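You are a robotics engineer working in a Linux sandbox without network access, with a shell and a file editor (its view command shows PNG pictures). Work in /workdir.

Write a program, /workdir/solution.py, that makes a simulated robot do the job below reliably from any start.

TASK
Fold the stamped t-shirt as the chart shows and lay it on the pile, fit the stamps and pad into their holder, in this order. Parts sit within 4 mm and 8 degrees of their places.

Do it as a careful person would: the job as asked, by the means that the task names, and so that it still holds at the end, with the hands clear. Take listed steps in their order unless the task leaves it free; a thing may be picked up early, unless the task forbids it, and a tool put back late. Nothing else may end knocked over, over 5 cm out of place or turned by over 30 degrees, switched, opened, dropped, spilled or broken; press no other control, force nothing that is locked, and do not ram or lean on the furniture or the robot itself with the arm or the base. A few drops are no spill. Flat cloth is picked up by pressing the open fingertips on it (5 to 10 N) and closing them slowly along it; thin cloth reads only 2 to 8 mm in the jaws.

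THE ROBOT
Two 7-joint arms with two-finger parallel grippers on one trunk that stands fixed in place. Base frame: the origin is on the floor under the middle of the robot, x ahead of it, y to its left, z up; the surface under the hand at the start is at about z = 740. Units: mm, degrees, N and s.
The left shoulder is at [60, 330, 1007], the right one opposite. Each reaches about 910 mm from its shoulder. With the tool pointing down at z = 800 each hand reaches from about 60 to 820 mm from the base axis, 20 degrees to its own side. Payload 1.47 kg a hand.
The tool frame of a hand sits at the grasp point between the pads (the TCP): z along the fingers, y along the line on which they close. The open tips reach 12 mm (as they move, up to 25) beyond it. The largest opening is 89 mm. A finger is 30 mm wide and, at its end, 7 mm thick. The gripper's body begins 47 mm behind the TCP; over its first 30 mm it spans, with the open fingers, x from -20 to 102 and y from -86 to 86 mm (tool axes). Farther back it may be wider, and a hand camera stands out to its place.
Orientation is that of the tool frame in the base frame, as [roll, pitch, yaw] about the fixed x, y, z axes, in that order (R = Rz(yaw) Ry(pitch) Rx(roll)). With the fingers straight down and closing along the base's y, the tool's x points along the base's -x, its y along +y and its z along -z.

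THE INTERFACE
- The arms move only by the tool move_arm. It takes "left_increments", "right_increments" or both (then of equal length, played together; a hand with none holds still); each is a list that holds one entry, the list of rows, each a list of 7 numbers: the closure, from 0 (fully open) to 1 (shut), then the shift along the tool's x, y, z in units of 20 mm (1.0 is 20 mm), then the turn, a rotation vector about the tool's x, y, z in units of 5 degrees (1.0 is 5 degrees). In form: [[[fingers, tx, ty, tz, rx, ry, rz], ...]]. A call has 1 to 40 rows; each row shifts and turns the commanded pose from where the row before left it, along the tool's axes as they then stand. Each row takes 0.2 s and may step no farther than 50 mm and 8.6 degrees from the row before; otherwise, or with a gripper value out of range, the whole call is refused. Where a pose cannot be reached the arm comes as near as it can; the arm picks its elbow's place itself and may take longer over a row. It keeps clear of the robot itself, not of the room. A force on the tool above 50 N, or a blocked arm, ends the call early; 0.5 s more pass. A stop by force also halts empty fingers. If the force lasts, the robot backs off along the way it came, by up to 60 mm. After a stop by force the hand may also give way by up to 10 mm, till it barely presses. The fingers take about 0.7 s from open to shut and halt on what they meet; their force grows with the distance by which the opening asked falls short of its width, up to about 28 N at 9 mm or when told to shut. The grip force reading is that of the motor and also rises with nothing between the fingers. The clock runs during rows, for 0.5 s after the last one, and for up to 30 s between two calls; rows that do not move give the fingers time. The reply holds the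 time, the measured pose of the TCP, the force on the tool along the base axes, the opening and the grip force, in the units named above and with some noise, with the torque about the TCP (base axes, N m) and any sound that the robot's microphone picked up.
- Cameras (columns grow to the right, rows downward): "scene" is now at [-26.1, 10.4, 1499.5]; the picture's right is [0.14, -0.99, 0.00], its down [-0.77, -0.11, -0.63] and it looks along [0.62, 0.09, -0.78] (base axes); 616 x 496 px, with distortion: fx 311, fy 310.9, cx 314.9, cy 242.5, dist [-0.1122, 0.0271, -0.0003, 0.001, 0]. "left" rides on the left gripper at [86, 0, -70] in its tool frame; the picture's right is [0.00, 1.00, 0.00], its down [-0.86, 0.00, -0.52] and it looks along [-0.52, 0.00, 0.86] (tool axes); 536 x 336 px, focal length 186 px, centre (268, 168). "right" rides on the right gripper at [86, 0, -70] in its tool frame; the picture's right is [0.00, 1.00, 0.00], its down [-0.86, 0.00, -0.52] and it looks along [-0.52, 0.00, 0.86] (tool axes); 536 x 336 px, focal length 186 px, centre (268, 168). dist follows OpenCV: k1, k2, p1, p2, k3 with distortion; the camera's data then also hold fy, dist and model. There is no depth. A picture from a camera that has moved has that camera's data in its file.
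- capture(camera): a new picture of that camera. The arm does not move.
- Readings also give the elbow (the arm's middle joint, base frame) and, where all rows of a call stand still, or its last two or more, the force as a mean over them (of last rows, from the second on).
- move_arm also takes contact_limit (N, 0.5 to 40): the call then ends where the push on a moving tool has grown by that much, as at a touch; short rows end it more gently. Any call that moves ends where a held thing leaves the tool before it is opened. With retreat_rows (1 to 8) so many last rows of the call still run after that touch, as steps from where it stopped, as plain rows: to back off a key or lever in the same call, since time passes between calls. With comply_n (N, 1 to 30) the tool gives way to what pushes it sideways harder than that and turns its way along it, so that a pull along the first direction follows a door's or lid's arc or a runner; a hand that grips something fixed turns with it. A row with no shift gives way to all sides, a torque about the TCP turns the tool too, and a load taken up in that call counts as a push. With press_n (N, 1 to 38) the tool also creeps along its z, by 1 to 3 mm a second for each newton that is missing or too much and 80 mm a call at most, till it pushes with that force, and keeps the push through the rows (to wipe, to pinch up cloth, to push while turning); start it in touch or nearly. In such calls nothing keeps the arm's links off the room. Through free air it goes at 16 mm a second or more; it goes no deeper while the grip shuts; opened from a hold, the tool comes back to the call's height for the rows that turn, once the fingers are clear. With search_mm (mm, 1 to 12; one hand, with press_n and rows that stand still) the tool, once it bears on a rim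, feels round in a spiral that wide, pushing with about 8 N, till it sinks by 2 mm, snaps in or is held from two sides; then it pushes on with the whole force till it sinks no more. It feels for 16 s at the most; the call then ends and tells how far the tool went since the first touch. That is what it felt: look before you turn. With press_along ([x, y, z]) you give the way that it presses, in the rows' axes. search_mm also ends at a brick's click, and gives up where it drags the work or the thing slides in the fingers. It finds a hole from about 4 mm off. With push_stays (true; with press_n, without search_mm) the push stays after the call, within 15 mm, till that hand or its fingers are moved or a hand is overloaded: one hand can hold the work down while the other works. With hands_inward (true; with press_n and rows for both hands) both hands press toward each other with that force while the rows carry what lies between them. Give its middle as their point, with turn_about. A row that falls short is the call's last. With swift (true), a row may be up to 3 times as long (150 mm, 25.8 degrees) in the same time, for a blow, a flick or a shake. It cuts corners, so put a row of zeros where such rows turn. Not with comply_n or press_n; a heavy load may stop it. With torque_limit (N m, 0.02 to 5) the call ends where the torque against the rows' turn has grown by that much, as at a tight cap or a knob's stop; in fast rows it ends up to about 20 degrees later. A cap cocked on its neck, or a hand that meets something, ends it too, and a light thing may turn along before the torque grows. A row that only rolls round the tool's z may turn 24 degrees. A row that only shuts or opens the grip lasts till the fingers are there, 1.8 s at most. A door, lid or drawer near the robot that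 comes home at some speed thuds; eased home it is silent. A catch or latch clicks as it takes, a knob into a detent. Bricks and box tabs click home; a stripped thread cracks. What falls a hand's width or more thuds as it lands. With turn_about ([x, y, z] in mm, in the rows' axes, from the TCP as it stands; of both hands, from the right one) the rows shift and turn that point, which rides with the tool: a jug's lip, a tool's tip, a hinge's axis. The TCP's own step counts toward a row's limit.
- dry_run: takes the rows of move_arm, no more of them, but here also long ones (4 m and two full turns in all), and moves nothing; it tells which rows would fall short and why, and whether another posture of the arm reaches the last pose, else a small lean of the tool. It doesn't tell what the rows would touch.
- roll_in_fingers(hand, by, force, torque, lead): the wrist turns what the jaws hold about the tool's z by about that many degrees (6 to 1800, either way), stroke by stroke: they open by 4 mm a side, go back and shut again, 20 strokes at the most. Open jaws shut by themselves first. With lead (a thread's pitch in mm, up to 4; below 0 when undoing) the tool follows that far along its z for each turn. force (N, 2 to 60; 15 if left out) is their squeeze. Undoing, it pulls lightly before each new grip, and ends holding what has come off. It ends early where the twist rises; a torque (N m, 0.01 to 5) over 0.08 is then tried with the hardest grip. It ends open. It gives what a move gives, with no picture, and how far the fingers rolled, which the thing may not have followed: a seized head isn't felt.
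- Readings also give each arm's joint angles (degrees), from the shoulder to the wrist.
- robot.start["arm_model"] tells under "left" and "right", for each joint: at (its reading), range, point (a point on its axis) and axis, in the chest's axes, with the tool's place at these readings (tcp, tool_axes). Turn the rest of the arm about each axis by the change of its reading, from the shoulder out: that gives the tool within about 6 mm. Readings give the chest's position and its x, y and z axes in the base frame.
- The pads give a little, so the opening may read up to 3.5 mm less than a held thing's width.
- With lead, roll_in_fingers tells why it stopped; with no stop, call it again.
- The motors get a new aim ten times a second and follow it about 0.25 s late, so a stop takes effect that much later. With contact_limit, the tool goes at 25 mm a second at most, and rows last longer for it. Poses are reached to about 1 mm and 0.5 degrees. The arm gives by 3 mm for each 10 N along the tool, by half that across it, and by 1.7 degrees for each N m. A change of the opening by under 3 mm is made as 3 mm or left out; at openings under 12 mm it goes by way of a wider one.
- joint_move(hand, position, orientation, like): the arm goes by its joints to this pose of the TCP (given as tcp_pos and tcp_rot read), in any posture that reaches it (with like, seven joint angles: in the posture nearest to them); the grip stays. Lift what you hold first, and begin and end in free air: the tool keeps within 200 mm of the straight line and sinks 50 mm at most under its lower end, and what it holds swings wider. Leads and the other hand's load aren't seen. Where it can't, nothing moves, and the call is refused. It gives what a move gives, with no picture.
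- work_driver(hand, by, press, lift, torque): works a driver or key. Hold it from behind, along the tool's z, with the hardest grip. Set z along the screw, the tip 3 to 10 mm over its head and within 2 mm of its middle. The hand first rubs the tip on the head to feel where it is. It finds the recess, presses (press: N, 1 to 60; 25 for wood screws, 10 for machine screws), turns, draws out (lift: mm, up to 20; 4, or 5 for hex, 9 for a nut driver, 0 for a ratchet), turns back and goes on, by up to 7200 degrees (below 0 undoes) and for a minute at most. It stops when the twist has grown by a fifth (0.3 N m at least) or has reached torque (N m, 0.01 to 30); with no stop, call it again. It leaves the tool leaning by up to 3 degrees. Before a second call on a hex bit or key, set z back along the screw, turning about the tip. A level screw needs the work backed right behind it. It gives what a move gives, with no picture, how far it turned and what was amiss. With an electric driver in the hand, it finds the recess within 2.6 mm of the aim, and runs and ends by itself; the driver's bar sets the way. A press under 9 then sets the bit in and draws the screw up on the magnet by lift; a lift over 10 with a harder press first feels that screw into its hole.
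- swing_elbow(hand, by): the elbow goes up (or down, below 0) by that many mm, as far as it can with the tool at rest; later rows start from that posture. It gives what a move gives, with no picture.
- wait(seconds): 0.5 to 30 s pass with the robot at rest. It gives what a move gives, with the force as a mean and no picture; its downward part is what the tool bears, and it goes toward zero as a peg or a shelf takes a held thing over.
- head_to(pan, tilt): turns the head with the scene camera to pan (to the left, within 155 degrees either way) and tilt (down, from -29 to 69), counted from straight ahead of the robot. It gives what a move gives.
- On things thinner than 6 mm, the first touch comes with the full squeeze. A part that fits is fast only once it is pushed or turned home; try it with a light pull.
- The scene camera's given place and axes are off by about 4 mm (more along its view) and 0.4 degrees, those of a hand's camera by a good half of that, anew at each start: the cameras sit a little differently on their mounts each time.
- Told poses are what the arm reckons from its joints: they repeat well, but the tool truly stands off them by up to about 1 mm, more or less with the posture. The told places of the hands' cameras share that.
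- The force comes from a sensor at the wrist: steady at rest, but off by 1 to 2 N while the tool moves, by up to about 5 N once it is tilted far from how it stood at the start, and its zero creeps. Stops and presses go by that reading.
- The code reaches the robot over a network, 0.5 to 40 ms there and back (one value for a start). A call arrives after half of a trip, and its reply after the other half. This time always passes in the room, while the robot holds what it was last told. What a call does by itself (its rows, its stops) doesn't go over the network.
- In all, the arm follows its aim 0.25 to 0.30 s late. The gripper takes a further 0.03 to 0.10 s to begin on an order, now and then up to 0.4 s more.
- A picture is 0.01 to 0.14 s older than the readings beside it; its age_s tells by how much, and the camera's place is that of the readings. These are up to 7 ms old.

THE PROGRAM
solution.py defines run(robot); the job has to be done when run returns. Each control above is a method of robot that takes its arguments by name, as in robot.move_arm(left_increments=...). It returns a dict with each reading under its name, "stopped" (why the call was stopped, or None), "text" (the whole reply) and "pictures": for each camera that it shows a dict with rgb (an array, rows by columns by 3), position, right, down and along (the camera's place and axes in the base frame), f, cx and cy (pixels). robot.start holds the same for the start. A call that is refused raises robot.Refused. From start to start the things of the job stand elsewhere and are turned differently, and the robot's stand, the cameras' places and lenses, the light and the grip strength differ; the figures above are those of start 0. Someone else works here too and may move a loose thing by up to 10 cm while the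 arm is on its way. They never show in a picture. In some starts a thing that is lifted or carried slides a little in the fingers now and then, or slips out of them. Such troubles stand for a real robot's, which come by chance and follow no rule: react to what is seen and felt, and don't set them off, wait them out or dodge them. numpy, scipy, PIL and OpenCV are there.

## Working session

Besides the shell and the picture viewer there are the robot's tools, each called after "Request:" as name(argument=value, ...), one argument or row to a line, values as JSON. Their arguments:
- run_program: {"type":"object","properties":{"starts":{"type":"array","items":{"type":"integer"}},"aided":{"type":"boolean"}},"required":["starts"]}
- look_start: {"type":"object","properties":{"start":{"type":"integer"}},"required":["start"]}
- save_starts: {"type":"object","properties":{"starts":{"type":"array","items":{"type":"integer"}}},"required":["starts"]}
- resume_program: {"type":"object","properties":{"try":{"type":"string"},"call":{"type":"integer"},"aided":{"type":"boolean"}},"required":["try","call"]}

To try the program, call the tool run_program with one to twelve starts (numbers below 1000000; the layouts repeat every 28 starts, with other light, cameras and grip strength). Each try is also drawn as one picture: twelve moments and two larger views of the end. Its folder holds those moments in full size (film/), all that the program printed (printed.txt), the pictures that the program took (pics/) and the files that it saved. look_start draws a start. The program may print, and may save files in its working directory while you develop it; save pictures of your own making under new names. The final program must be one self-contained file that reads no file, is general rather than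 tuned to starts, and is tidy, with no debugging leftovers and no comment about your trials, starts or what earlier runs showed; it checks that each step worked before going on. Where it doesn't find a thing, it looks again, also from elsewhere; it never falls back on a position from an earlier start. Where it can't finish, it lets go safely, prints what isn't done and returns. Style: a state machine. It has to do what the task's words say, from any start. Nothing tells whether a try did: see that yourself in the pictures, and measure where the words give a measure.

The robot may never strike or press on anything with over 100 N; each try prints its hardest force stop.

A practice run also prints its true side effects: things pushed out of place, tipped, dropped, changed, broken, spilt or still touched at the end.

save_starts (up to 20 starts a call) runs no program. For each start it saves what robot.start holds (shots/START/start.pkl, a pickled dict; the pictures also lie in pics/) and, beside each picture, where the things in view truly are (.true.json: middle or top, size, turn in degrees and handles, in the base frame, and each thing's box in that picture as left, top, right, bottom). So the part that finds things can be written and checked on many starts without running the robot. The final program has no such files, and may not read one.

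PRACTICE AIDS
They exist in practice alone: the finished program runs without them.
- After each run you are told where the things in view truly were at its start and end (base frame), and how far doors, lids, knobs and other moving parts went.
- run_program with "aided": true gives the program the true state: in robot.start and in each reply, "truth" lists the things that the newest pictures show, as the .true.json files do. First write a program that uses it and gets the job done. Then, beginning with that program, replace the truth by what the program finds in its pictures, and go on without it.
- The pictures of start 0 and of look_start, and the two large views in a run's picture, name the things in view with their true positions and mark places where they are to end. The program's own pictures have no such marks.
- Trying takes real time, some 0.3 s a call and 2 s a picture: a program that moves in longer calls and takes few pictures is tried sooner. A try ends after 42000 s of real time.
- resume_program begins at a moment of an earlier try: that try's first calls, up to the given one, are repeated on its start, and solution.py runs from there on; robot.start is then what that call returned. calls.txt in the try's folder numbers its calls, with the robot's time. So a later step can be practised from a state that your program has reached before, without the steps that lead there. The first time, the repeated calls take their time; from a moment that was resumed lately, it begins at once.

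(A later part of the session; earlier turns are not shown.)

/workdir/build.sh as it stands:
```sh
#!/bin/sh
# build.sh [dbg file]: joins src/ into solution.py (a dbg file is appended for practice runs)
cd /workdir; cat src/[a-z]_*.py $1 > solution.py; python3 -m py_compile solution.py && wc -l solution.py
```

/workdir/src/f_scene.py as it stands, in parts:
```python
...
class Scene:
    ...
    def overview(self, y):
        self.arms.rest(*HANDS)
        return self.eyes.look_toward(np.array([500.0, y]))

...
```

```bash
cd /workdir && cat src/i_job.py dev/log.py dev/x1.py dev/replay.py dev/ed.py
```

```text
# ---------------------------------------------------------------- the job

class State(Enum):
    SURVEY = 'find the things of the job'
    CLEAR = 'clear the work zone'
    OPEN_OUT = 'open the shirt out'
    FLATTEN = 'spread the shirt face down'
    FOLD_SIDES = 'fold the sides and sleeves in'
    FOLD_HEM = 'fold the hem up to the collar'
    FETCH_PILE = 'draw the pile up'
    STACK = 'lay the shirt on the pile'
    INSPECT = 'check the shirt on the pile'
    RETURN_PILE = 'put the pile back'
    RETURN_HOLDER = 'put the holder back'
    FIT = 'fit the stamps and the pad'
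    FEEL = 'check that stamps and pad sit in their wells'
    DONE = 'nothing'


# How often a state may be entered, and where to go on from it after that.
LIMITS = {
    State.SURVEY: (3, State.DONE),
    State.CLEAR: (18, State.RETURN_HOLDER),
    State.OPEN_OUT: (4, State.RETURN_HOLDER),
    State.FLATTEN: (8, State.RETURN_HOLDER),
    State.FOLD_SIDES: (10, State.RETURN_HOLDER),
    State.FOLD_HEM: (4, State.RETURN_HOLDER),
    State.FETCH_PILE: (6, State.RETURN_PILE),
    State.STACK: (3, State.RETURN_PILE),
    State.INSPECT: (4, State.RETURN_PILE),
    State.RETURN_PILE: (14, State.RETURN_HOLDER),
    State.RETURN_HOLDER: (8, State.FIT),
    State.FIT: (24, State.DONE),
    State.FEEL: (4, State.DONE),
}


class Job:
    """The state machine. Each state looks first, does one step if one is needed and names the next state."""

    def __init__(self, robot):
        self.arms = Arms(robot)
        self.eyes = Eyes(self.arms)
        self.scene = Scene(self.arms, self.eyes)
        self.carrier = Carrier(self.arms, self.eyes, self.scene)
        self.slider = Slider(self.arms, self.scene)
        self.folder = Folder(self.arms, self.eyes, self.scene)
        self.visits = dict.fromkeys(State, 0)
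        self.undone = []
        self.tries = dict.fromkeys((HOLDER, *PARTS), 0)

    def run(self, state=State.SURVEY):
        while state is not State.DONE:
            self.visits[state] += 1
            limit, following = LIMITS[state]
            if self.visits[state] > limit:
                self.undone.append(state.value)
                state = following
                continue
            try:
                self.arms.rest(*(hand for hand in HANDS if self.arms.askew(hand) > 80))
                state = getattr(self, state.name.lower())()
            except Trouble as trouble:
                print(f'Trying to {state.value}: {trouble}')
                self.arms.let_go()
        self.arms.rest(*HANDS)
        print('Not done: ' + ', '.join(self.undone) if self.undone else 'Done.')

    def survey(self):
        self.scene.survey()
        return State.CLEAR

    def next_of(self, things):
        """The thing that was tried least often, so that one that fails does not hold up the others."""
        item = min(things, key=lambda item: self.tries[item.shape])
        self.tries[item.shape] += 1
        return item

    def clear(self):
        scene = self.scene
        scene.find_lost()
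        things = [item for item in (scene.holder, *scene.parts.values()) if scene.in_zone(item.outline).any()]
        if not things:
            return State.OPEN_OUT
        self.carrier.set_aside(self.next_of(things), ROOM.grown(scene.in_zone(ROOM.xy), 8))
        return State.CLEAR

    def open_out(self):
        self.folder.hem = None
        self.folder.open_out()
        return State.FLATTEN

    def flatten(self):
        folder = self.folder
        cloth = folder.look()
        laid = folder.hem and cloth.hem(folder.hem)
        folder.hem = laid or cloth.hem()
        if not folder.hem or abs(wrap(folder.hem.angle)) > 50:
            return State.OPEN_OUT
        if laid and folder.lies_flat(cloth):
            folder.hem = cloth.centred(laid, np.arange(50, 230, 25))
            return State.FOLD_SIDES
        folder.flatten(cloth)
        return State.FLATTEN

    def fold_sides(self):
        folder = self.folder
        cloth = folder.look()
        if cloth.missing(folder.hem.shifted((205, 0)).at(rectangle(370, 120))) > 1500:
            return State.FLATTEN
        for hand in HANDS:
            if folder.fold_side(cloth, hand):
                return State.FOLD_SIDES
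        return State.FOLD_HEM

    def fold_hem(self):
        self.folder.fold_hem(self.folder.look())
        return State.FETCH_PILE

    def fetch_pile(self):
        scene = self.scene
        station = Frame(np.array([max(scene.table.front + 115, 440), self.folder.packet.origin[1] - 215]), 180)
        if scene.sight_pile().frame.near(station, 35, 12):
            return State.STACK
        self.slider.draw(station)
        return State.FETCH_PILE

    def stack(self):
        folder = self.folder
        folder.packet, size = folder.look_closely(folder.packet.origin, 20, 175).packet(folder.packet)
        folder.stack(size[0])
        return State.INSPECT

    def inspect(self):
        scene = self.scene
        view = scene.close_view(scene.pile.top, 340, hand=RIGHT)
        seen = find_pile(view, Grid.around(scene.pile.frame.origin, 200, 2.0), STACK_HEIGHT)
        if seen:
            scene.cover = (seen.frame.local(scene.pile.frame.origin), scene.pile.frame.angle - seen.frame.angle)
        return State.RETURN_PILE

    def return_pile(self):
        scene = self.scene
        if PILE not in scene.homes:
            return State.RETURN_HOLDER
        pile, home = scene.sight_pile().frame, scene.homes[PILE].frame
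        if scene.cover and (stroke := self.slider.next_stroke(home)):
            self.slider.shove(*stroke)
        elif not scene.cover and not pile.near(home, 22, 14):
            self.slider.draw(home)
        else:
            return State.RETURN_HOLDER
        return State.RETURN_PILE

    def return_holder(self):
        self.scene.find_lost()
        holder = self.scene.holder
        if holder.frame.near(self.scene.home(holder).frame, 15, 8):
            return State.FIT
        self.carrier.bring(holder, self.scene.home(holder))
        return State.RETURN_HOLDER

    def fit(self):
        scene = self.scene
        scene.find_lost()
        scene.check_wells()
        loose = [item for shape, item in scene.parts.items() if shape not in scene.fitted]
        if not loose:
            return State.FEEL if len(scene.fitted) == len(PARTS) else State.FIT
        item = self.next_of(loose)
        if item.foot > TABLE and self.carrier.feel_seat(item):
            scene.fitted.add(item.shape)
        else:
            self.carrier.bring(scene.parts[item.shape], scene.well(item.shape))
        return State.FIT

    def feel(self):
        scene = self.scene
        scene.fitted = {shape for shape in PARTS if self.carrier.feel_seat(scene.well(shape))}
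        return State.DONE if len(scene.fitted) == len(PARTS) else State.FIT


def run(robot):
    Job(robot).run()


import sys, time, json, pickle, traceback, copy, base64, zlib
T0 = time.time()
def LOG(*a):
    with open('log.txt', 'a') as f: print(*a, file=f)
def r0(x): return np.round(np.asarray(x, float)).astype(int).tolist()
class Spy:
    def __init__(s, robot): s.r = robot; s.start = robot.start; s.Refused = robot.Refused; s.n = 0; s.t = robot.start['t']; s.keep(robot.start)
    def keep(s, r):
        if r.get('truth'):
            with open('truth.jsonl', 'a') as f: f.write(json.dumps({'n': s.n, 'things': r['truth']}) + '\n')
    def __getattr__(s, k):
        def call(**kw):
            s.n += 1; f = sys._getframe(1); who = []
            while f and len(who) < 4:
                if f.f_code.co_name not in ('call', 'follow', 'move', 'run', '<module>', 'look', 'wrapped') and f.f_globals is globals(): who.append(f.f_code.co_name)
                f = f.f_back
            who = '<'.join(who)
            try: r = getattr(s.r, k)(**kw)
            except s.Refused as e:
                LOG(s.n, who, k, 'REFUSED', e); raise
            if k == 'dry_run':
                LOG(s.n, who, 'DRY', r['text'][:300].replace('\n', ' ')); return r
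            s.keep(r)
            if k == 'capture':
                t = [x for x in r.get('truth') or [] if 'own_corners' in x]
                LOG(s.n, who, 'PIC', kw['camera'], *([r0(t[0]['own_corners']), 'neck', r0(t[0]['neck']), 'top', t[0]['top_z']] if t and 'neck' in t[0] else []))
            else:
                s.t = r['t']; hands = [h for h in HANDS if h + '_increments' in kw or kw.get('hand') == h]
                LOG(s.n, who, k if k != 'move_arm' else len(kw[hands[0] + '_increments'][0]), f"t{r['t']:.0f} R{time.time() - T0:.0f}",
                    *[f"{h[0]}{r0(r[h + '_tcp_pos'])} j{r0(r[h + '_joint angles'])[2::2]} o{r[h + '_opening']} F{r0(r[h + '_contact_force'])}" for h in hands], 'STOP ' + str(r['stopped'])[:90] if r['stopped'] else '')
                if 'short' in r['text'] or 'reach' in r['text'] or 'near as' in r['text']: LOG('  ..', [l[:300] for l in r['text'].split('\n') if 'short' in l or 'reach' in l or 'near as' in l])
            return r
        return call
def snapshot(job):
    sights = [(z, w, [((v.camera, {k: x for k, x in v.picture.items() if k != 'rgb'}), p) for v, p in vs]) for z, w, vs in job.eyes.sightings]
    item = lambda i: i and (i.shape.name, i.frame.origin, i.frame.angle, i.foot)
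    fr = lambda f: f and (f.origin, f.angle)
    sc = job.scene; t = sc.table
    return dict(mounts=job.eyes.mounts, colours=job.eyes.colours, sights=sights, trued=job.eyes.trued,
                table=t and (t.front, t.left, t.right, fr(t.chart), t.chart_width, np.packbits(t.spare)), lane=sc.lane, heap=sc.heap,
                holder=item(sc.holder), pile=item(sc.pile), parts=[item(i) for i in sc.parts.values()], fitted=[s.name for s in sc.fitted],
                homes=[item(i) for i in sc.homes.values()], hem=fr(job.folder.hem), packet=fr(job.folder.packet), cover=sc.cover,
                asked=job.arms.asked, resting=job.arms.resting, job={k: v for k, v in vars(job).items() if isinstance(v, (bool, int, float, list))})
def restore(job, d):
    shapes = {s.name: s for s in (*PARTS, HOLDER, PILE)}
    item = lambda i: i and Item(shapes[i[0]], Frame(i[1], i[2]), i[3])
    fr = lambda f: f and Frame(*f)
    e, sc = job.eyes, job.scene; e.mounts, e.colours, e.trued = d['mounts'], d['colours'], d['trued']
    e.sightings = [(z, w, [(View(c, p, e.mounts[c]), px) for (c, p), px in vs]) for z, w, vs in d['sights']]
    t = d['table']; sc.table = Table(t[0], t[1], t[2], fr(t[3]), t[4], np.unpackbits(t[5])[:ROOM.shape[0] * ROOM.shape[1]].reshape(ROOM.shape) > 0)
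    sc.lane, sc.heap, sc.holder, sc.pile = d['lane'], d['heap'], item(d['holder']), item(d['pile'])
    sc.parts = {i.shape: i for i in map(item, d['parts'])}; sc.fitted = {shapes[n] for n in d['fitted']}; sc.homes = {i.shape: i for i in map(item, d['homes'])}
    job.folder.hem, job.folder.packet, sc.cover = fr(d['hem']), fr(d['packet']), d.get('cover')
    vars(job).update(d['job']); job.arms.asked = d['asked']; job.arms.resting = d['resting']; job.arms.clearance = sc.table.chart_gap
def watched(job, spy):
    def wrapper(state, step):
        def wrapped():
            LOG('==', state.name, 'call', spy.n, 't', round(spy.t)); pickle.dump((state.name, snapshot(job)), open(f'state_{spy.n}.pkl', 'wb'))
            if state.name in STOP or time.time() - T0 > CAP or job.visits[state] > MOST.get(state.name, 99): finish(job); raise Enough
            try: return step()
            except Trouble as e:
                LOG('!! TROUBLE', e); raise
        return wrapped
    for state in LIMITS: setattr(job, state.name.lower(), wrapper(state, getattr(job, state.name.lower())))
def traced(cls, name, show):
    f = getattr(cls, name)
    def wrapped(*a, **k):
        r = f(*a, **k)
        try: LOG('  ..', name, show(r, *a))
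        except Exception as e: LOG('  ..', name, 'log error', e)
        return r
    setattr(cls, name, wrapped)
FR = lambda f: f and f'({f.origin[0]:.1f},{f.origin[1]:.1f},{f.angle:.1f})'
IT = lambda i: i and i.shape.name.split()[0] + FR(i.frame)
traced(Carrier, 'sight', lambda r, *a: IT(r))
traced(Carrier, 'plan', lambda r, s, i, g, p: r and (IT(i), IT(r[1]), r[0].hand, r[0].closing, r[0].lean))
traced(Scene, 'name_part', lambda r, *a: IT(r))
traced(Carrier, 'lower', lambda r, *a: round(r, 1))
traced(Scene, 'sight_pile', lambda r, *a: IT(r))
traced(Scene, 'survey', lambda r, s: (r0([s.table.front, s.table.left, s.table.room_for_shirt(s.lane) - s.table.front, s.lane]), IT(s.holder), IT(s.pile), [IT(i) for i in s.parts.values()]))
traced(Cloth, 'hem', lambda r, *a: FR(r))
traced(Cloth, 'packet', lambda r, *a: (FR(r[0]), r0(r[1])))
traced(Cloth, 'tips', lambda r, *a: [(r0(t.point), round(bearing(t.way)), round(float(t.bulk), 2)) for t in r])
traced(Cloth, 'centred', lambda r, *a: FR(r))
traced(Slider, 'shove', lambda r, s, p, f: ([(x.hand, x.side, x.flip, x.lean) for x in p.values()], FR(f[0]), FR(f[-1])))
traced(Carrier, 'feel_seat', lambda r, s, i: (i.shape.name, bool(r), round(s.scene.parts[i.shape].foot, 1)))
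RESUME = None; STOP = (); CAP = 7000; MOST = {}
class Enough(Exception): pass
def finish(job): pass
def prepare(job): pass
def run(robot):
    spy = Spy(robot)
    if RESUME:
        name, d = pickle.loads(zlib.decompress(base64.b64decode(RESUME[min(RESUME, key=lambda t: abs(t - robot.start['t']))])))
        spy.start = dict(robot.start); spy.start.update(robot.wait(seconds=0.5)); spy.start['pictures'] = {}; spy.n = 1
    job = Job(spy); prepare(job); watched(job, spy)
    try:
        if RESUME: restore(job, d); job.run(State[name])
        else: job.run()
    except Enough: pass
    except Exception:
        LOG(traceback.format_exc()); print(traceback.format_exc()[-500:])
    LOG('== END t', spy.t, 'real', round(time.time() - T0))

STOP = ('RETURN_HOLDER',); MOST = {'STACK': 1, 'RETURN_PILE': 7}
def finish(job):
    job.scene.overview(job.scene.pile.top[1])
traced(Slider, 'shove', lambda r, s, p, f: ([(x.hand, x.side, x.flip, round(x.aside)) for x in p.values()], FR(f[0]), FR(f[-1])))
"""replay.py run start call [states]: runs single states on a kinematic stand-in that shows a past run's pictures."""
import sys; sys.path.insert(0,'/workdir/dev')
import lib; from lib import *
import ik, traceback
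from scipy.spatial.transform import Rotation as Rot
os.chdir('/workdir/tmp')
exec(compile(open('/workdir/dev/log.py').read(),'log','exec'), S.__dict__)
class Refused(Exception): pass
class Fake:
    Refused=Refused
    def __init__(s,run,start,n):
        s.start=pickle.load(open(f'/workdir/shots/{int(start)%28}/start.pkl','rb')); s.st=dict(s.start); s.st['stopped']=None; s.st['text']=''
        s.run,s.s,s.n=run,start,n; s.held=4
        for h in S.HANDS: s.put(h,S.Pose(np.array([170,S.SIDE[h]*700.,880]),S.SIDE[h]*75+180))
    def put(s,h,p):
        s.st[h+'_tcp_pos']=p.tcp.tolist(); s.st[h+'_tcp_rot']=Rot.from_matrix(p.axes).as_euler('xyz',degrees=True).tolist()
        s.st[h+'_joint angles']=[0]*6+[S.SIDE[h]*(S.twist(h,p)-180)]; s.start.update(s.st)
    def move_arm(s,**kw):
        s.st=dict(s.st); s.st['stopped']='touch' if 'contact_limit' in kw and len(kw.get('left_increments',kw.get('right_increments'))[0])>2 else None
        for h in S.HANDS:
            if h+'_increments' not in kw: continue
            p=np.array(s.st[h+'_tcp_pos'],float); R=Rot.from_euler('xyz',s.st[h+'_tcp_rot'],degrees=True).as_matrix()
            rows=kw[h+'_increments'][0]; assert 1<=len(rows)<=40; k=3 if kw.get('swift') else 1; out=[]
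            for r in rows:
                assert 0<=r[0]<=1 and np.linalg.norm(r[1:4])*20<=50*k and np.linalg.norm(r[4:])*5<=(24 if abs(r[4])+abs(r[5])<1e-6 else 8.6*k),r
                p=p+R@np.array(r[1:4])*20; R=R@Rot.from_rotvec(np.array(r[4:])*5,degrees=True).as_matrix(); out.append((p+24*R[:,2]-[0,0,740]).round().astype(int).tolist()+[round(np.degrees(np.arccos(min(1,-R[2,2]))))])
            if VERB and not kw.get('swift'): S.LOG('     ',h[0],*out[::-1][::VERB][::-1])
            lean=S.unit(R[:2,2])*np.degrees(np.arccos(min(1,-R[2,2]))); yaw=-S.bearing((S.Pose(p,0,lean).axes.T@R)[:2,0]); s.put(h,S.Pose(p+24*R[:,2],yaw,lean))
            s.st[h+'_opening']=round(max(s.held,88.7*(1-rows[-1][0])),1)
        s.st['t']=round(s.st['t']+0.2*len(rows)+0.5,1); return s.st
    def head_to(s,pan,tilt): s.st['head pan, tilt']=[pan,tilt]; return s.st
    def wait(s,seconds): return s.st
    def capture(s,camera):
        s.n=min(n for n in calls(s.run,s.s,' PIC '+camera) if n>s.n); return {'pictures':{camera:pic(rfile(s.run,s.s,s.n))},'text':''}
VERB=int(os.environ.get('V',0))
run,start=sys.argv[1:3]; open('log.txt','w')
for a in sys.argv[3:]:
    f=a.split(':'); n=int(f[0]); name,d=pickle.load(open(f'/workdir/runs/{run}_start{start}/state_{n}.pkl','rb'))
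    fk=Fake(run,start,n); spy=S.Spy(fk); job=S.Job(spy); S.restore(job,d); job.arms.asked={h:88.7 for h in S.HANDS}
    if len(f)>1 and f[1]: name=f[1]
    if len(f)>2: fk.held=float(f[2])
    if len(f)>3: fk.n=int(f[3])
    t0=time.time()
    try: r=getattr(job,name.lower())()
    except Exception as e: r=traceback.format_exc()[-600:] if not isinstance(e,S.Trouble) else e
    S.LOG('==',name,'->',r,round(time.time()-t0,1))
print(re.sub(r' t\d+ R\d+| j\[[^]]*\]| F\[[^]]*\]','',open('log.txt').read()))
def sub(p, old, new):
    p='/workdir/src/'+p; s=open(p).read(); assert s.count(old)==1,(p,old,s.count(old)); open(p,'w').write(s.replace(old,new))
def cut(p, a, b):
    s=open('/workdir/src/'+p).read(); i=s.index(a); return s[i:s.index(b,i+1)] if b else s[i:]
def swap(p, a, b, new): sub(p, cut(p,a,b), new)
```

```bash
cd /workdir && sed -i '/^traced(Slider/d' dev/x1.py && ./build.sh && V=3 python3 dev/replay.py 014 336 121 130 136 144:FOLD_HEM 161 2>&1 | cut -c1-260 | head -120
```

```text
1930 solution.py
1 travel<rest<overview<flatten 3 l[170, 730, 904] o88.7 r[170, -639, 904] o88.7 
2 look_toward<overview<flatten head_to 
3 look_toward<overview<flatten PIC scene
  .. tips [([784, -219], -41, 0.27), ([770, 226], 55, 0.31), ([482, -179], -130, 0.32), ([452, 124], 142, 0.35), ([702, 191], 148, 0.39), ([734, -206], -126, 0.42)]
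  .. hem (459.5,-29.3,4.9)
4 travel<pinch<flatten<flatten 12 l[455, 110, 834] o40.0 r[482, -163, 839] o40.0 
      l [455, 110, 10, 0]
      r [482, -163, 10, 0]
5 pinch<flatten<flatten 2 l[455, 110, 774] o40.0 r[482, -163, 774] o40.0 
      l [455, 110, 10, 0] [455, 110, 10, 0] [467, 111, 10, 0] [472, 111, 10, 0]
      r [482, -163, 10, 0] [482, -163, 10, 0] [494, -162, 10, 0] [500, -161, 10, 0]
6 pinch<flatten<flatten 10 l[472, 111, 774] o4 r[500, -161, 774] o4 
      l [482, 118, 40, 0] [512, 140, 130, 0] [558, 147, 224, 5] [611, 147, 321, 12] [664, 147, 418, 20] [730, 147, 450, 28]
      r [504, -154, 40, 0] [518, -131, 130, 0] [558, -123, 224, 5] [611, -123, 321, 12] [664, -123, 418, 20] [730, -123, 450, 30]
7 abreast<flatten<flatten 16 l[719, 150, 1211] o4 r[719, -127, 1211] o4 
      l [758, 147, 439, 32] [758, 147, 373, 30] [675, 147, 291, 23] [592, 147, 210, 16] [510, 147, 129, 9] [427, 147, 47, 2]
      r [758, -123, 439, 33] [757, -123, 373, 32] [675, -123, 291, 24] [592, -123, 210, 17] [510, -123, 129, 10] [427, -123, 47, 2]
8 abreast<flatten<flatten 16 l[427, 147, 811] o4 r[427, -123, 811] o4 
      l [385, 147, 12, 0]
      r [385, -123, 12, 0]
9 abreast<flatten<flatten 2 l[385, 147, 776] o4 r[385, -123, 776] o4 
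      l [379, 147, 12, 0] [370, 147, 12, 0] [370, 147, 62, 0]
      r [379, -123, 12, 0] [370, -123, 12, 0] [370, -123, 62, 0]
10 release<flatten<flatten 7 l[370, 147, 826] o30.0 r[370, -123, 826] o30.0 
== FLATTEN -> State.FLATTEN 0.1
1 travel<rest<overview<fold_sides 3 l[170, 730, 904] o88.7 r[170, -639, 904] o88.7 
2 look_toward<overview<fold_sides head_to 
3 look_toward<overview<fold_sides PIC scene
4 travel<pinch<fold_side<fold_sides 14 l[727, 198, 901] o40.0 r[390, 166, 834] o40.0 
      l [727, 198, 10, 0]
      r [390, 166, 10, 0]
5 pinch<fold_side<fold_sides 3 l[727, 198, 774] o40.0 r[390, 166, 774] o40.0 
      l [727, 198, 10, 0] [727, 198, 10, 0] [727, 186, 10, 0] [727, 181, 10, 0]
      r [390, 166, 10, 0] [390, 166, 10, 0] [390, 154, 10, 0] [389, 148, 10, 0]
6 pinch<fold_side<fold_sides 10 l[727, 181, 774] o4 r[389, 148, 774] o4 
      l [727, 156, 53, 0] [725, 67, 71, 2] [724, 16, 14, 6]
      r [389, 132, 38, 0] [388, 71, 51, 0] [388, 37, 14, 0]
7 fold_side<fold_sides 8 l[722, 17, 778] o4 r[388, 37, 778] o4 
      l [724, 10, 14, 6] [724, 1, 14, 8] [719, 3, 64, 8]
      r [387, 31, 14, 0] [387, 22, 14, 0] [387, 22, 64, 0]
8 release<fold_side<fold_sides 7 l[716, 5, 827] o30.0 r[387, 22, 828] o30.0 
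== FOLD_SIDES -> State.FOLD_SIDES 0.1
1 travel<rest<overview<fold_sides 3 l[170, 730, 904] o88.7 r[170, -639, 904] o88.7 
2 look_toward<overview<fold_sides head_to 
3 look_toward<overview<fold_sides PIC scene
4 travel<pinch<fold_side<fold_sides 16 l[387, -136, 834] o40.0 r[727, -164, 902] o40.0 
      l [387, -136, 10, 0]
      r [727, -164, 10, 0]
5 pinch<fold_side<fold_sides 3 l[387, -136, 774] o40.0 r[727, -164, 774] o40.0 
      l [387, -136, 10, 0] [387, -136, 10, 0] [387, -124, 10, 0] [387, -119, 10, 0]
      r [727, -164, 10, 0] [727, -164, 10, 0] [727, -152, 10, 0] [727, -146, 10, 0]
6 pinch<fold_side<fold_sides 10 l[387, -119, 774] o4 r[727, -146, 774] o4 
      l [387, -103, 37, 0] [388, -45, 50, 0] [389, -12, 14, 0]
      r [727, -127, 42, 0] [729, -59, 57, 4] [729, -20, 14, 6]
7 fold_side<fold_sides 8 l[389, -12, 778] o4 r[727, -21, 778] o4 
      l [389, -6, 14, 0] [389, 3, 14, 0] [389, 3, 64, 0]
      r [729, -14, 14, 8] [730, -5, 14, 8] [725, -7, 64, 8]
8 release<fold_side<fold_sides 7 l[389, 3, 828] o30.0 r[722, -8, 827] o30.0 
== FOLD_SIDES -> State.FOLD_SIDES 0.1
1 travel<rest<overview<fold_hem 3 l[170, 730, 904] o88.7 r[170, -639, 904] o88.7 
2 look_toward<overview<fold_hem head_to 
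3 look_toward<overview<fold_hem PIC scene
  .. centred (366.2,13.5,-1.8)
4 travel<pinch<fold_hem<fold_hem 12 l[369, 79, 839] o40.0 r[365, -52, 839] o40.0 
      l [369, 75, 15, 9]
      r [365, -49, 15, 9]
5 pinch<fold_hem<fold_hem 2 l[369, 79, 779] o40.0 r[365, -52, 779] o40.0 
      l [369, 75, 15, 9] [369, 75, 15, 9] [381, 75, 15, 9] [387, 75, 15, 9]
      r [365, -49, 15, 9] [365, -49, 15, 9] [377, -49, 15, 9] [383, -49, 15, 9]
6 pinch<fold_hem<fold_hem 10 l[387, 79, 779] o4 r[383, -53, 779] o4 
      l [393, 75, 44, 9] [427, 74, 97, 9] [480, 72, 138, 9] [548, 70, 158, 9] [620, 68, 158, 9] [684, 66, 133, 9]
      r [390, -49, 44, 9] [423, -50, 97, 9] [476, -52, 138, 9] [544, -54, 158, 9] [616, -56, 158, 9] [680, -58, 133, 9]
7 fold_hem<fold_hem 16 l[684, 69, 897] o4 r[680, -62, 897] o4 
      l [718, 65, 108, 9] [757, 63, 22, 12]
      r [714, -59, 108, 9] [753, -61, 22, 13]
8 fold_hem<fold_hem 5 l[755, 68, 785] o4 r[751, -65, 785] o4 
      l [763, 63, 22, 14] [772, 63, 22, 15] [767, 73, 71, 14]
      r [759, -61, 22, 13] [768, -61, 22, 14] [763, -71, 71, 14]
9 release<fold_hem<fold_hem 7 l[765, 77, 834] o30.0 r[760, -76, 834] o30.0 
== FOLD_HEM -> State.FETCH_PILE 0.1
1 travel<rest<close_view<look_closely 3 l[170, 730, 904] o88.7 
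2 travel<close_view<look_closely<stack 14 r[537, 9, 1028] o88.7 
3 close_view<look_closely<stack PIC right
  .. centred (533.0,12.2,-0.9)
  .. packet ('(533.2,12.2,-0.9)', [218, 186])
4 travel<pinch<stack<stack 13 l[425, 80, 845] o46.0 r[422, -52, 845] o46.0 
      l [424, 76, 21, 9]
      r [423, -48, 21, 9]
5 pinch<stack<stack 2 l[425, 80, 785] o46.0 r[422, -52, 785] o46.0 
      l [424, 76, 21, 9] [424, 76, 21, 9] [438, 76, 21, 9] [445, 76, 21, 9]
      r [423, -48, 21, 9] [423, -48, 21, 9] [436, -48, 21, 9] [444, -48, 21, 9]
6 pinch<stack<stack 10 l[446, 79, 785] o4 r[443, -52, 785] o4 
      l [447, 76, 90, 9] [451, 75, 180, 9] [455, 75, 270, 9]
      r [445, -48, 90, 9] [449, -48, 180, 9] [454, -49, 270, 9]
7 sweep<stack<stack 9 l[456, 79, 1033] o4 r[453, -52, 1033] o4 
      l [417, -6, 272, 9] [379, -87, 274, 9] [341, -168, 277, 9] [328, -195, 233, 9]
      r [416, -130, 272, 9] [379, -211, 274, 9] [342, -292, 277, 9] [329, -319, 233, 9]
8 sweep<stack<stack 12 l[328, -192, 996] o4 r[330, -323, 996] o4 
      l [370, -195, 217, 9] [433, -194, 193, 9] [487, -194, 143, 9] [538, -193, 96, 9] [581, -193, 54, 11]
      r [371, -319, 217, 9] [434, -318, 193, 9] [488, -318, 143, 9] [539, -317, 96, 9] [582, -317, 54, 9]
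9 sweep<stack<stack 14 l[580, -188, 818] o4 r[582, -320, 818] o4 
      l [588, -193, 54, 11] [599, -192, 54, 12] [597, -183, 103, 12]
      r [589, -317, 54, 9] [600, -316, 54, 9] [600, -324, 103, 9]
10 release<stack<stack 7 l[596, -178, 867] o36.0 r[600, -328, 867] o36.0 
== STACK -> State.INSPECT 0.1
```

```bash
cd /workdir && V=0 python3 dev/replay.py 014 336 24::37 104 153 170 213::73 227::37 2>&1 | cut -c1-200 | grep -v "^[0-9]* travel" | head -80; ls runs/014_start336/state_* | xargs -n1 basename | tr '\n' ' '
```

```text
  .. plan ('holder(729.9,254.3,-21.7)', 'holder(724.0,360.0,0.0)', 'left', 270, 0)
3 sight<approach<carry<set_aside PIC left
  .. sight holder(729.4,253.6,-21.9)
4 carry<set_aside<clear 5 l[720, 230, 790] o86.5 
5 carry<set_aside<clear 1 l[720, 230, 768] o86.5 
6 grip<carry<set_aside<clear 1 l[720, 230, 768] o37.0 
== CLEAR -> the holder is not squarely in the fingers 0.3
2 look_toward<overview<pinch_sleeve<open_out head_to 
3 look_toward<overview<pinch_sleeve<open_out PIC scene
  .. tips [([604, 38], 114, 0.26), ([520, -44], 154, 0.35), ([717, -194], -36, 0.38), ([697, -6], 46, 0.41), ([624, -202], -108, 0.42)]
5 close_view<look_closely<pinch_sleeve<open_out PIC right
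  .. tips [([709, -210], -57, 0.28), ([713, -64], 52, 0.33), ([629, -204], -106, 0.39)]
7 pinch<pinch_sleeve<open_out<open_out 2 r[697, -192, 777] o45.0 
8 pinch<pinch_sleeve<open_out<open_out 10 r[697, -192, 777] o4 
9 trail<open_out<open_out 14 r[516, 106, 1232] o4 
10 trail<open_out<open_out 11 r[522, -168, 1014] o4 
11 look_toward<trail<open_out<open_out PIC scene
  .. tips [([824, -236], -41, 0.15), ([772, -244], -86, 0.3), ([420, 66], 157, 0.31), ([552, 131], 79, 0.33), ([504, -169], -133, 0.41)]
13 pinch<open_out<open_out 2 l[550, 119, 773] o45.0 
14 pinch<open_out<open_out 10 l[550, 119, 773] o4 
15 open_out<open_out 3 l[550, 119, 903] o4 r[522, -168, 1044] o4 
16 abreast<open_out<open_out 16 l[502, 219, 977] o4 r[502, -196, 977] o4 
17 abreast<open_out<open_out 8 l[742, 219, 780] o4 r[742, -196, 780] o4 
18 release<open_out<open_out 7 l[757, 219, 830] o30.0 r[756, -196, 830] o30.0 
== OPEN_OUT -> State.FLATTEN 0.2
3 close_view<sight_pile<fetch_pile PIC right
  .. sight_pile pile(530.6,-399.9,-21.3)
5 touch_down<draw<fetch_pile 7 r[531, -400, 780] o88.7 STOP touch
6 draw<fetch_pile 40 r[467, -209, 780] o88.7 
7 draw<fetch_pile 1 r[467, -209, 780] o88.7 
8 lift_off<draw<fetch_pile 4 r[467, -209, 840] o88.7 
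== FETCH_PILE -> State.FETCH_PILE 0.2
3 close_view<sight_pile<return_pile PIC right
5 look_toward<overview<sight_pile<return_pile head_to 
== RETURN_PILE -> name.lower())()
           ~~~~~~~~~~~~~~~~~~~~~~~~~^^
  File "src", line 1892, in return_pile
  File "log", line 70, in wrapped
  File "src", line 1139, in sight_pile
  File "src", line 959, in overview
  File "src", line 594, in look_toward
  File "src", line 583, in look
  File "log", line 20, in call
  File "/workdir/dev/replay.py", line 34, in capture
    s.n=min(n for n in calls(s.run,s.s,' PIC '+camera) if n>s.n); return {'pictures':{camera:pic(rfile(s.run,s.s,s.n))},'text':''}
        ~~~^^^^^^^^^^^^^^^^^^^^^^^^^^^^^^^^^^^^^^^^^^^^^^^^^^^^^
ValueError: min() iterable argument is empty
 0.2
  .. plan ('holder(724.2,361.4,0.1)', 'holder(729.4,253.6,-21.9)', 'left', 270, 0)
3 sight<approach<carry<bring PIC left
  .. sight holder(724.2,361.3,0.0)
4 carry<bring<return_holder 5 l[725, 336, 790] o86.5 
5 carry<bring<return_holder 1 l[725, 336, 768] o86.5 
6 grip<carry<bring<return_holder 1 l[725, 336, 768] o73.0 
7 carry<bring<return_holder 6 l[720, 230, 777] o73.0 
8 lower<carry<bring<return_holder 2 l[720, 230, 777] o73.0 
9 lower<carry<bring<return_holder 4 l[720, 230, 763] o73.0 STOP touch
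  .. lower -5.0
10 grip<carry<bring<return_holder 1 l[720, 230, 763] o81.5 
11 lift_off<carry<bring<return_holder 3 l[720, 230, 798] o81.5 
12 carry<bring<return_holder 3 l[683, 245, 918] o88.7 
13 sight<carry<bring<return_holder PIC left
  .. sight holder(730.0,254.8,-21.6)
== RETURN_HOLDER -> State.RETURN_HOLDER 0.6
3 close_view<sight_holder<check_wells<fit PIC left
  .. plan ('hexagon(562.8,327.7,25.7)', 'hexagon(665.4,249.7,38.3)', 'left', 0.0, 0)
5 sight<approach<carry<bring PIC left
  .. sight hexagon(563.5,325.7,25.4)
6 carry<bring<fit 4 l[564, 326, 797] o57.0 
7 carry<bring<fit 1 l[564, 326, 775] o57.0 
8 grip<carry<bring<fit 1 l[564, 326, 775] o37.0 
9 carry<bring<fit 9 l[693, 214, 825] o37.0 
10 insert<carry<bring<fit PIC left
11 insert<carry<bring<fit 2 l[666, 249, 821] o37.0 
12 lower<insert<carry<bring 2 l[666, 249, 808] o37.0 
13 lower<insert<carry<bring 8 l[666, 249, 778] o37.0 STOP touch
  .. lower -5.0
14 grip<carry<bring<fit 1 l[666, 249, 778] o47.0 
15 lift_off<carry<bring<fit 3 l[666, 249, 813] o47.0 
== FIT -> State.FIT 1.3
state_0.pkl state_104.pkl state_121.pkl state_128.pkl state_130.pkl state_136.pkl state_144.pkl state_146.pkl state_153.pkl state_159.pkl state_161.pkl state_170.pkl state_177.pkl state_183.pkl state_189.pkl state_195.pkl state_201.pkl state_207.pkl state_213.pkl state_227.pkl state_24.pkl state_254.pkl state_269.pkl state_284.pkl state_299.pkl state_314.pkl state_37.pkl state_50.pkl state_63.pkl state_76.pkl state_91.pkl 
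```

```bash
cd /workdir && cat > dev/x2.py <<'EOF'

CAP = 8000; MOST = {'FLATTEN': 5, 'OPEN_OUT': 2, 'FOLD_SIDES': 5, 'FOLD_HEM': 2, 'STACK': 2, 'RETURN_PILE': 9, 'FIT': 14, 'CLEAR': 12}
def finish(job):
    job.scene.overview(job.scene.lane - 100)
EOF
./build.sh "dev/log.py dev/x2.py"; cp -r src tmp/src_017
```

```text
2039 solution.py
```

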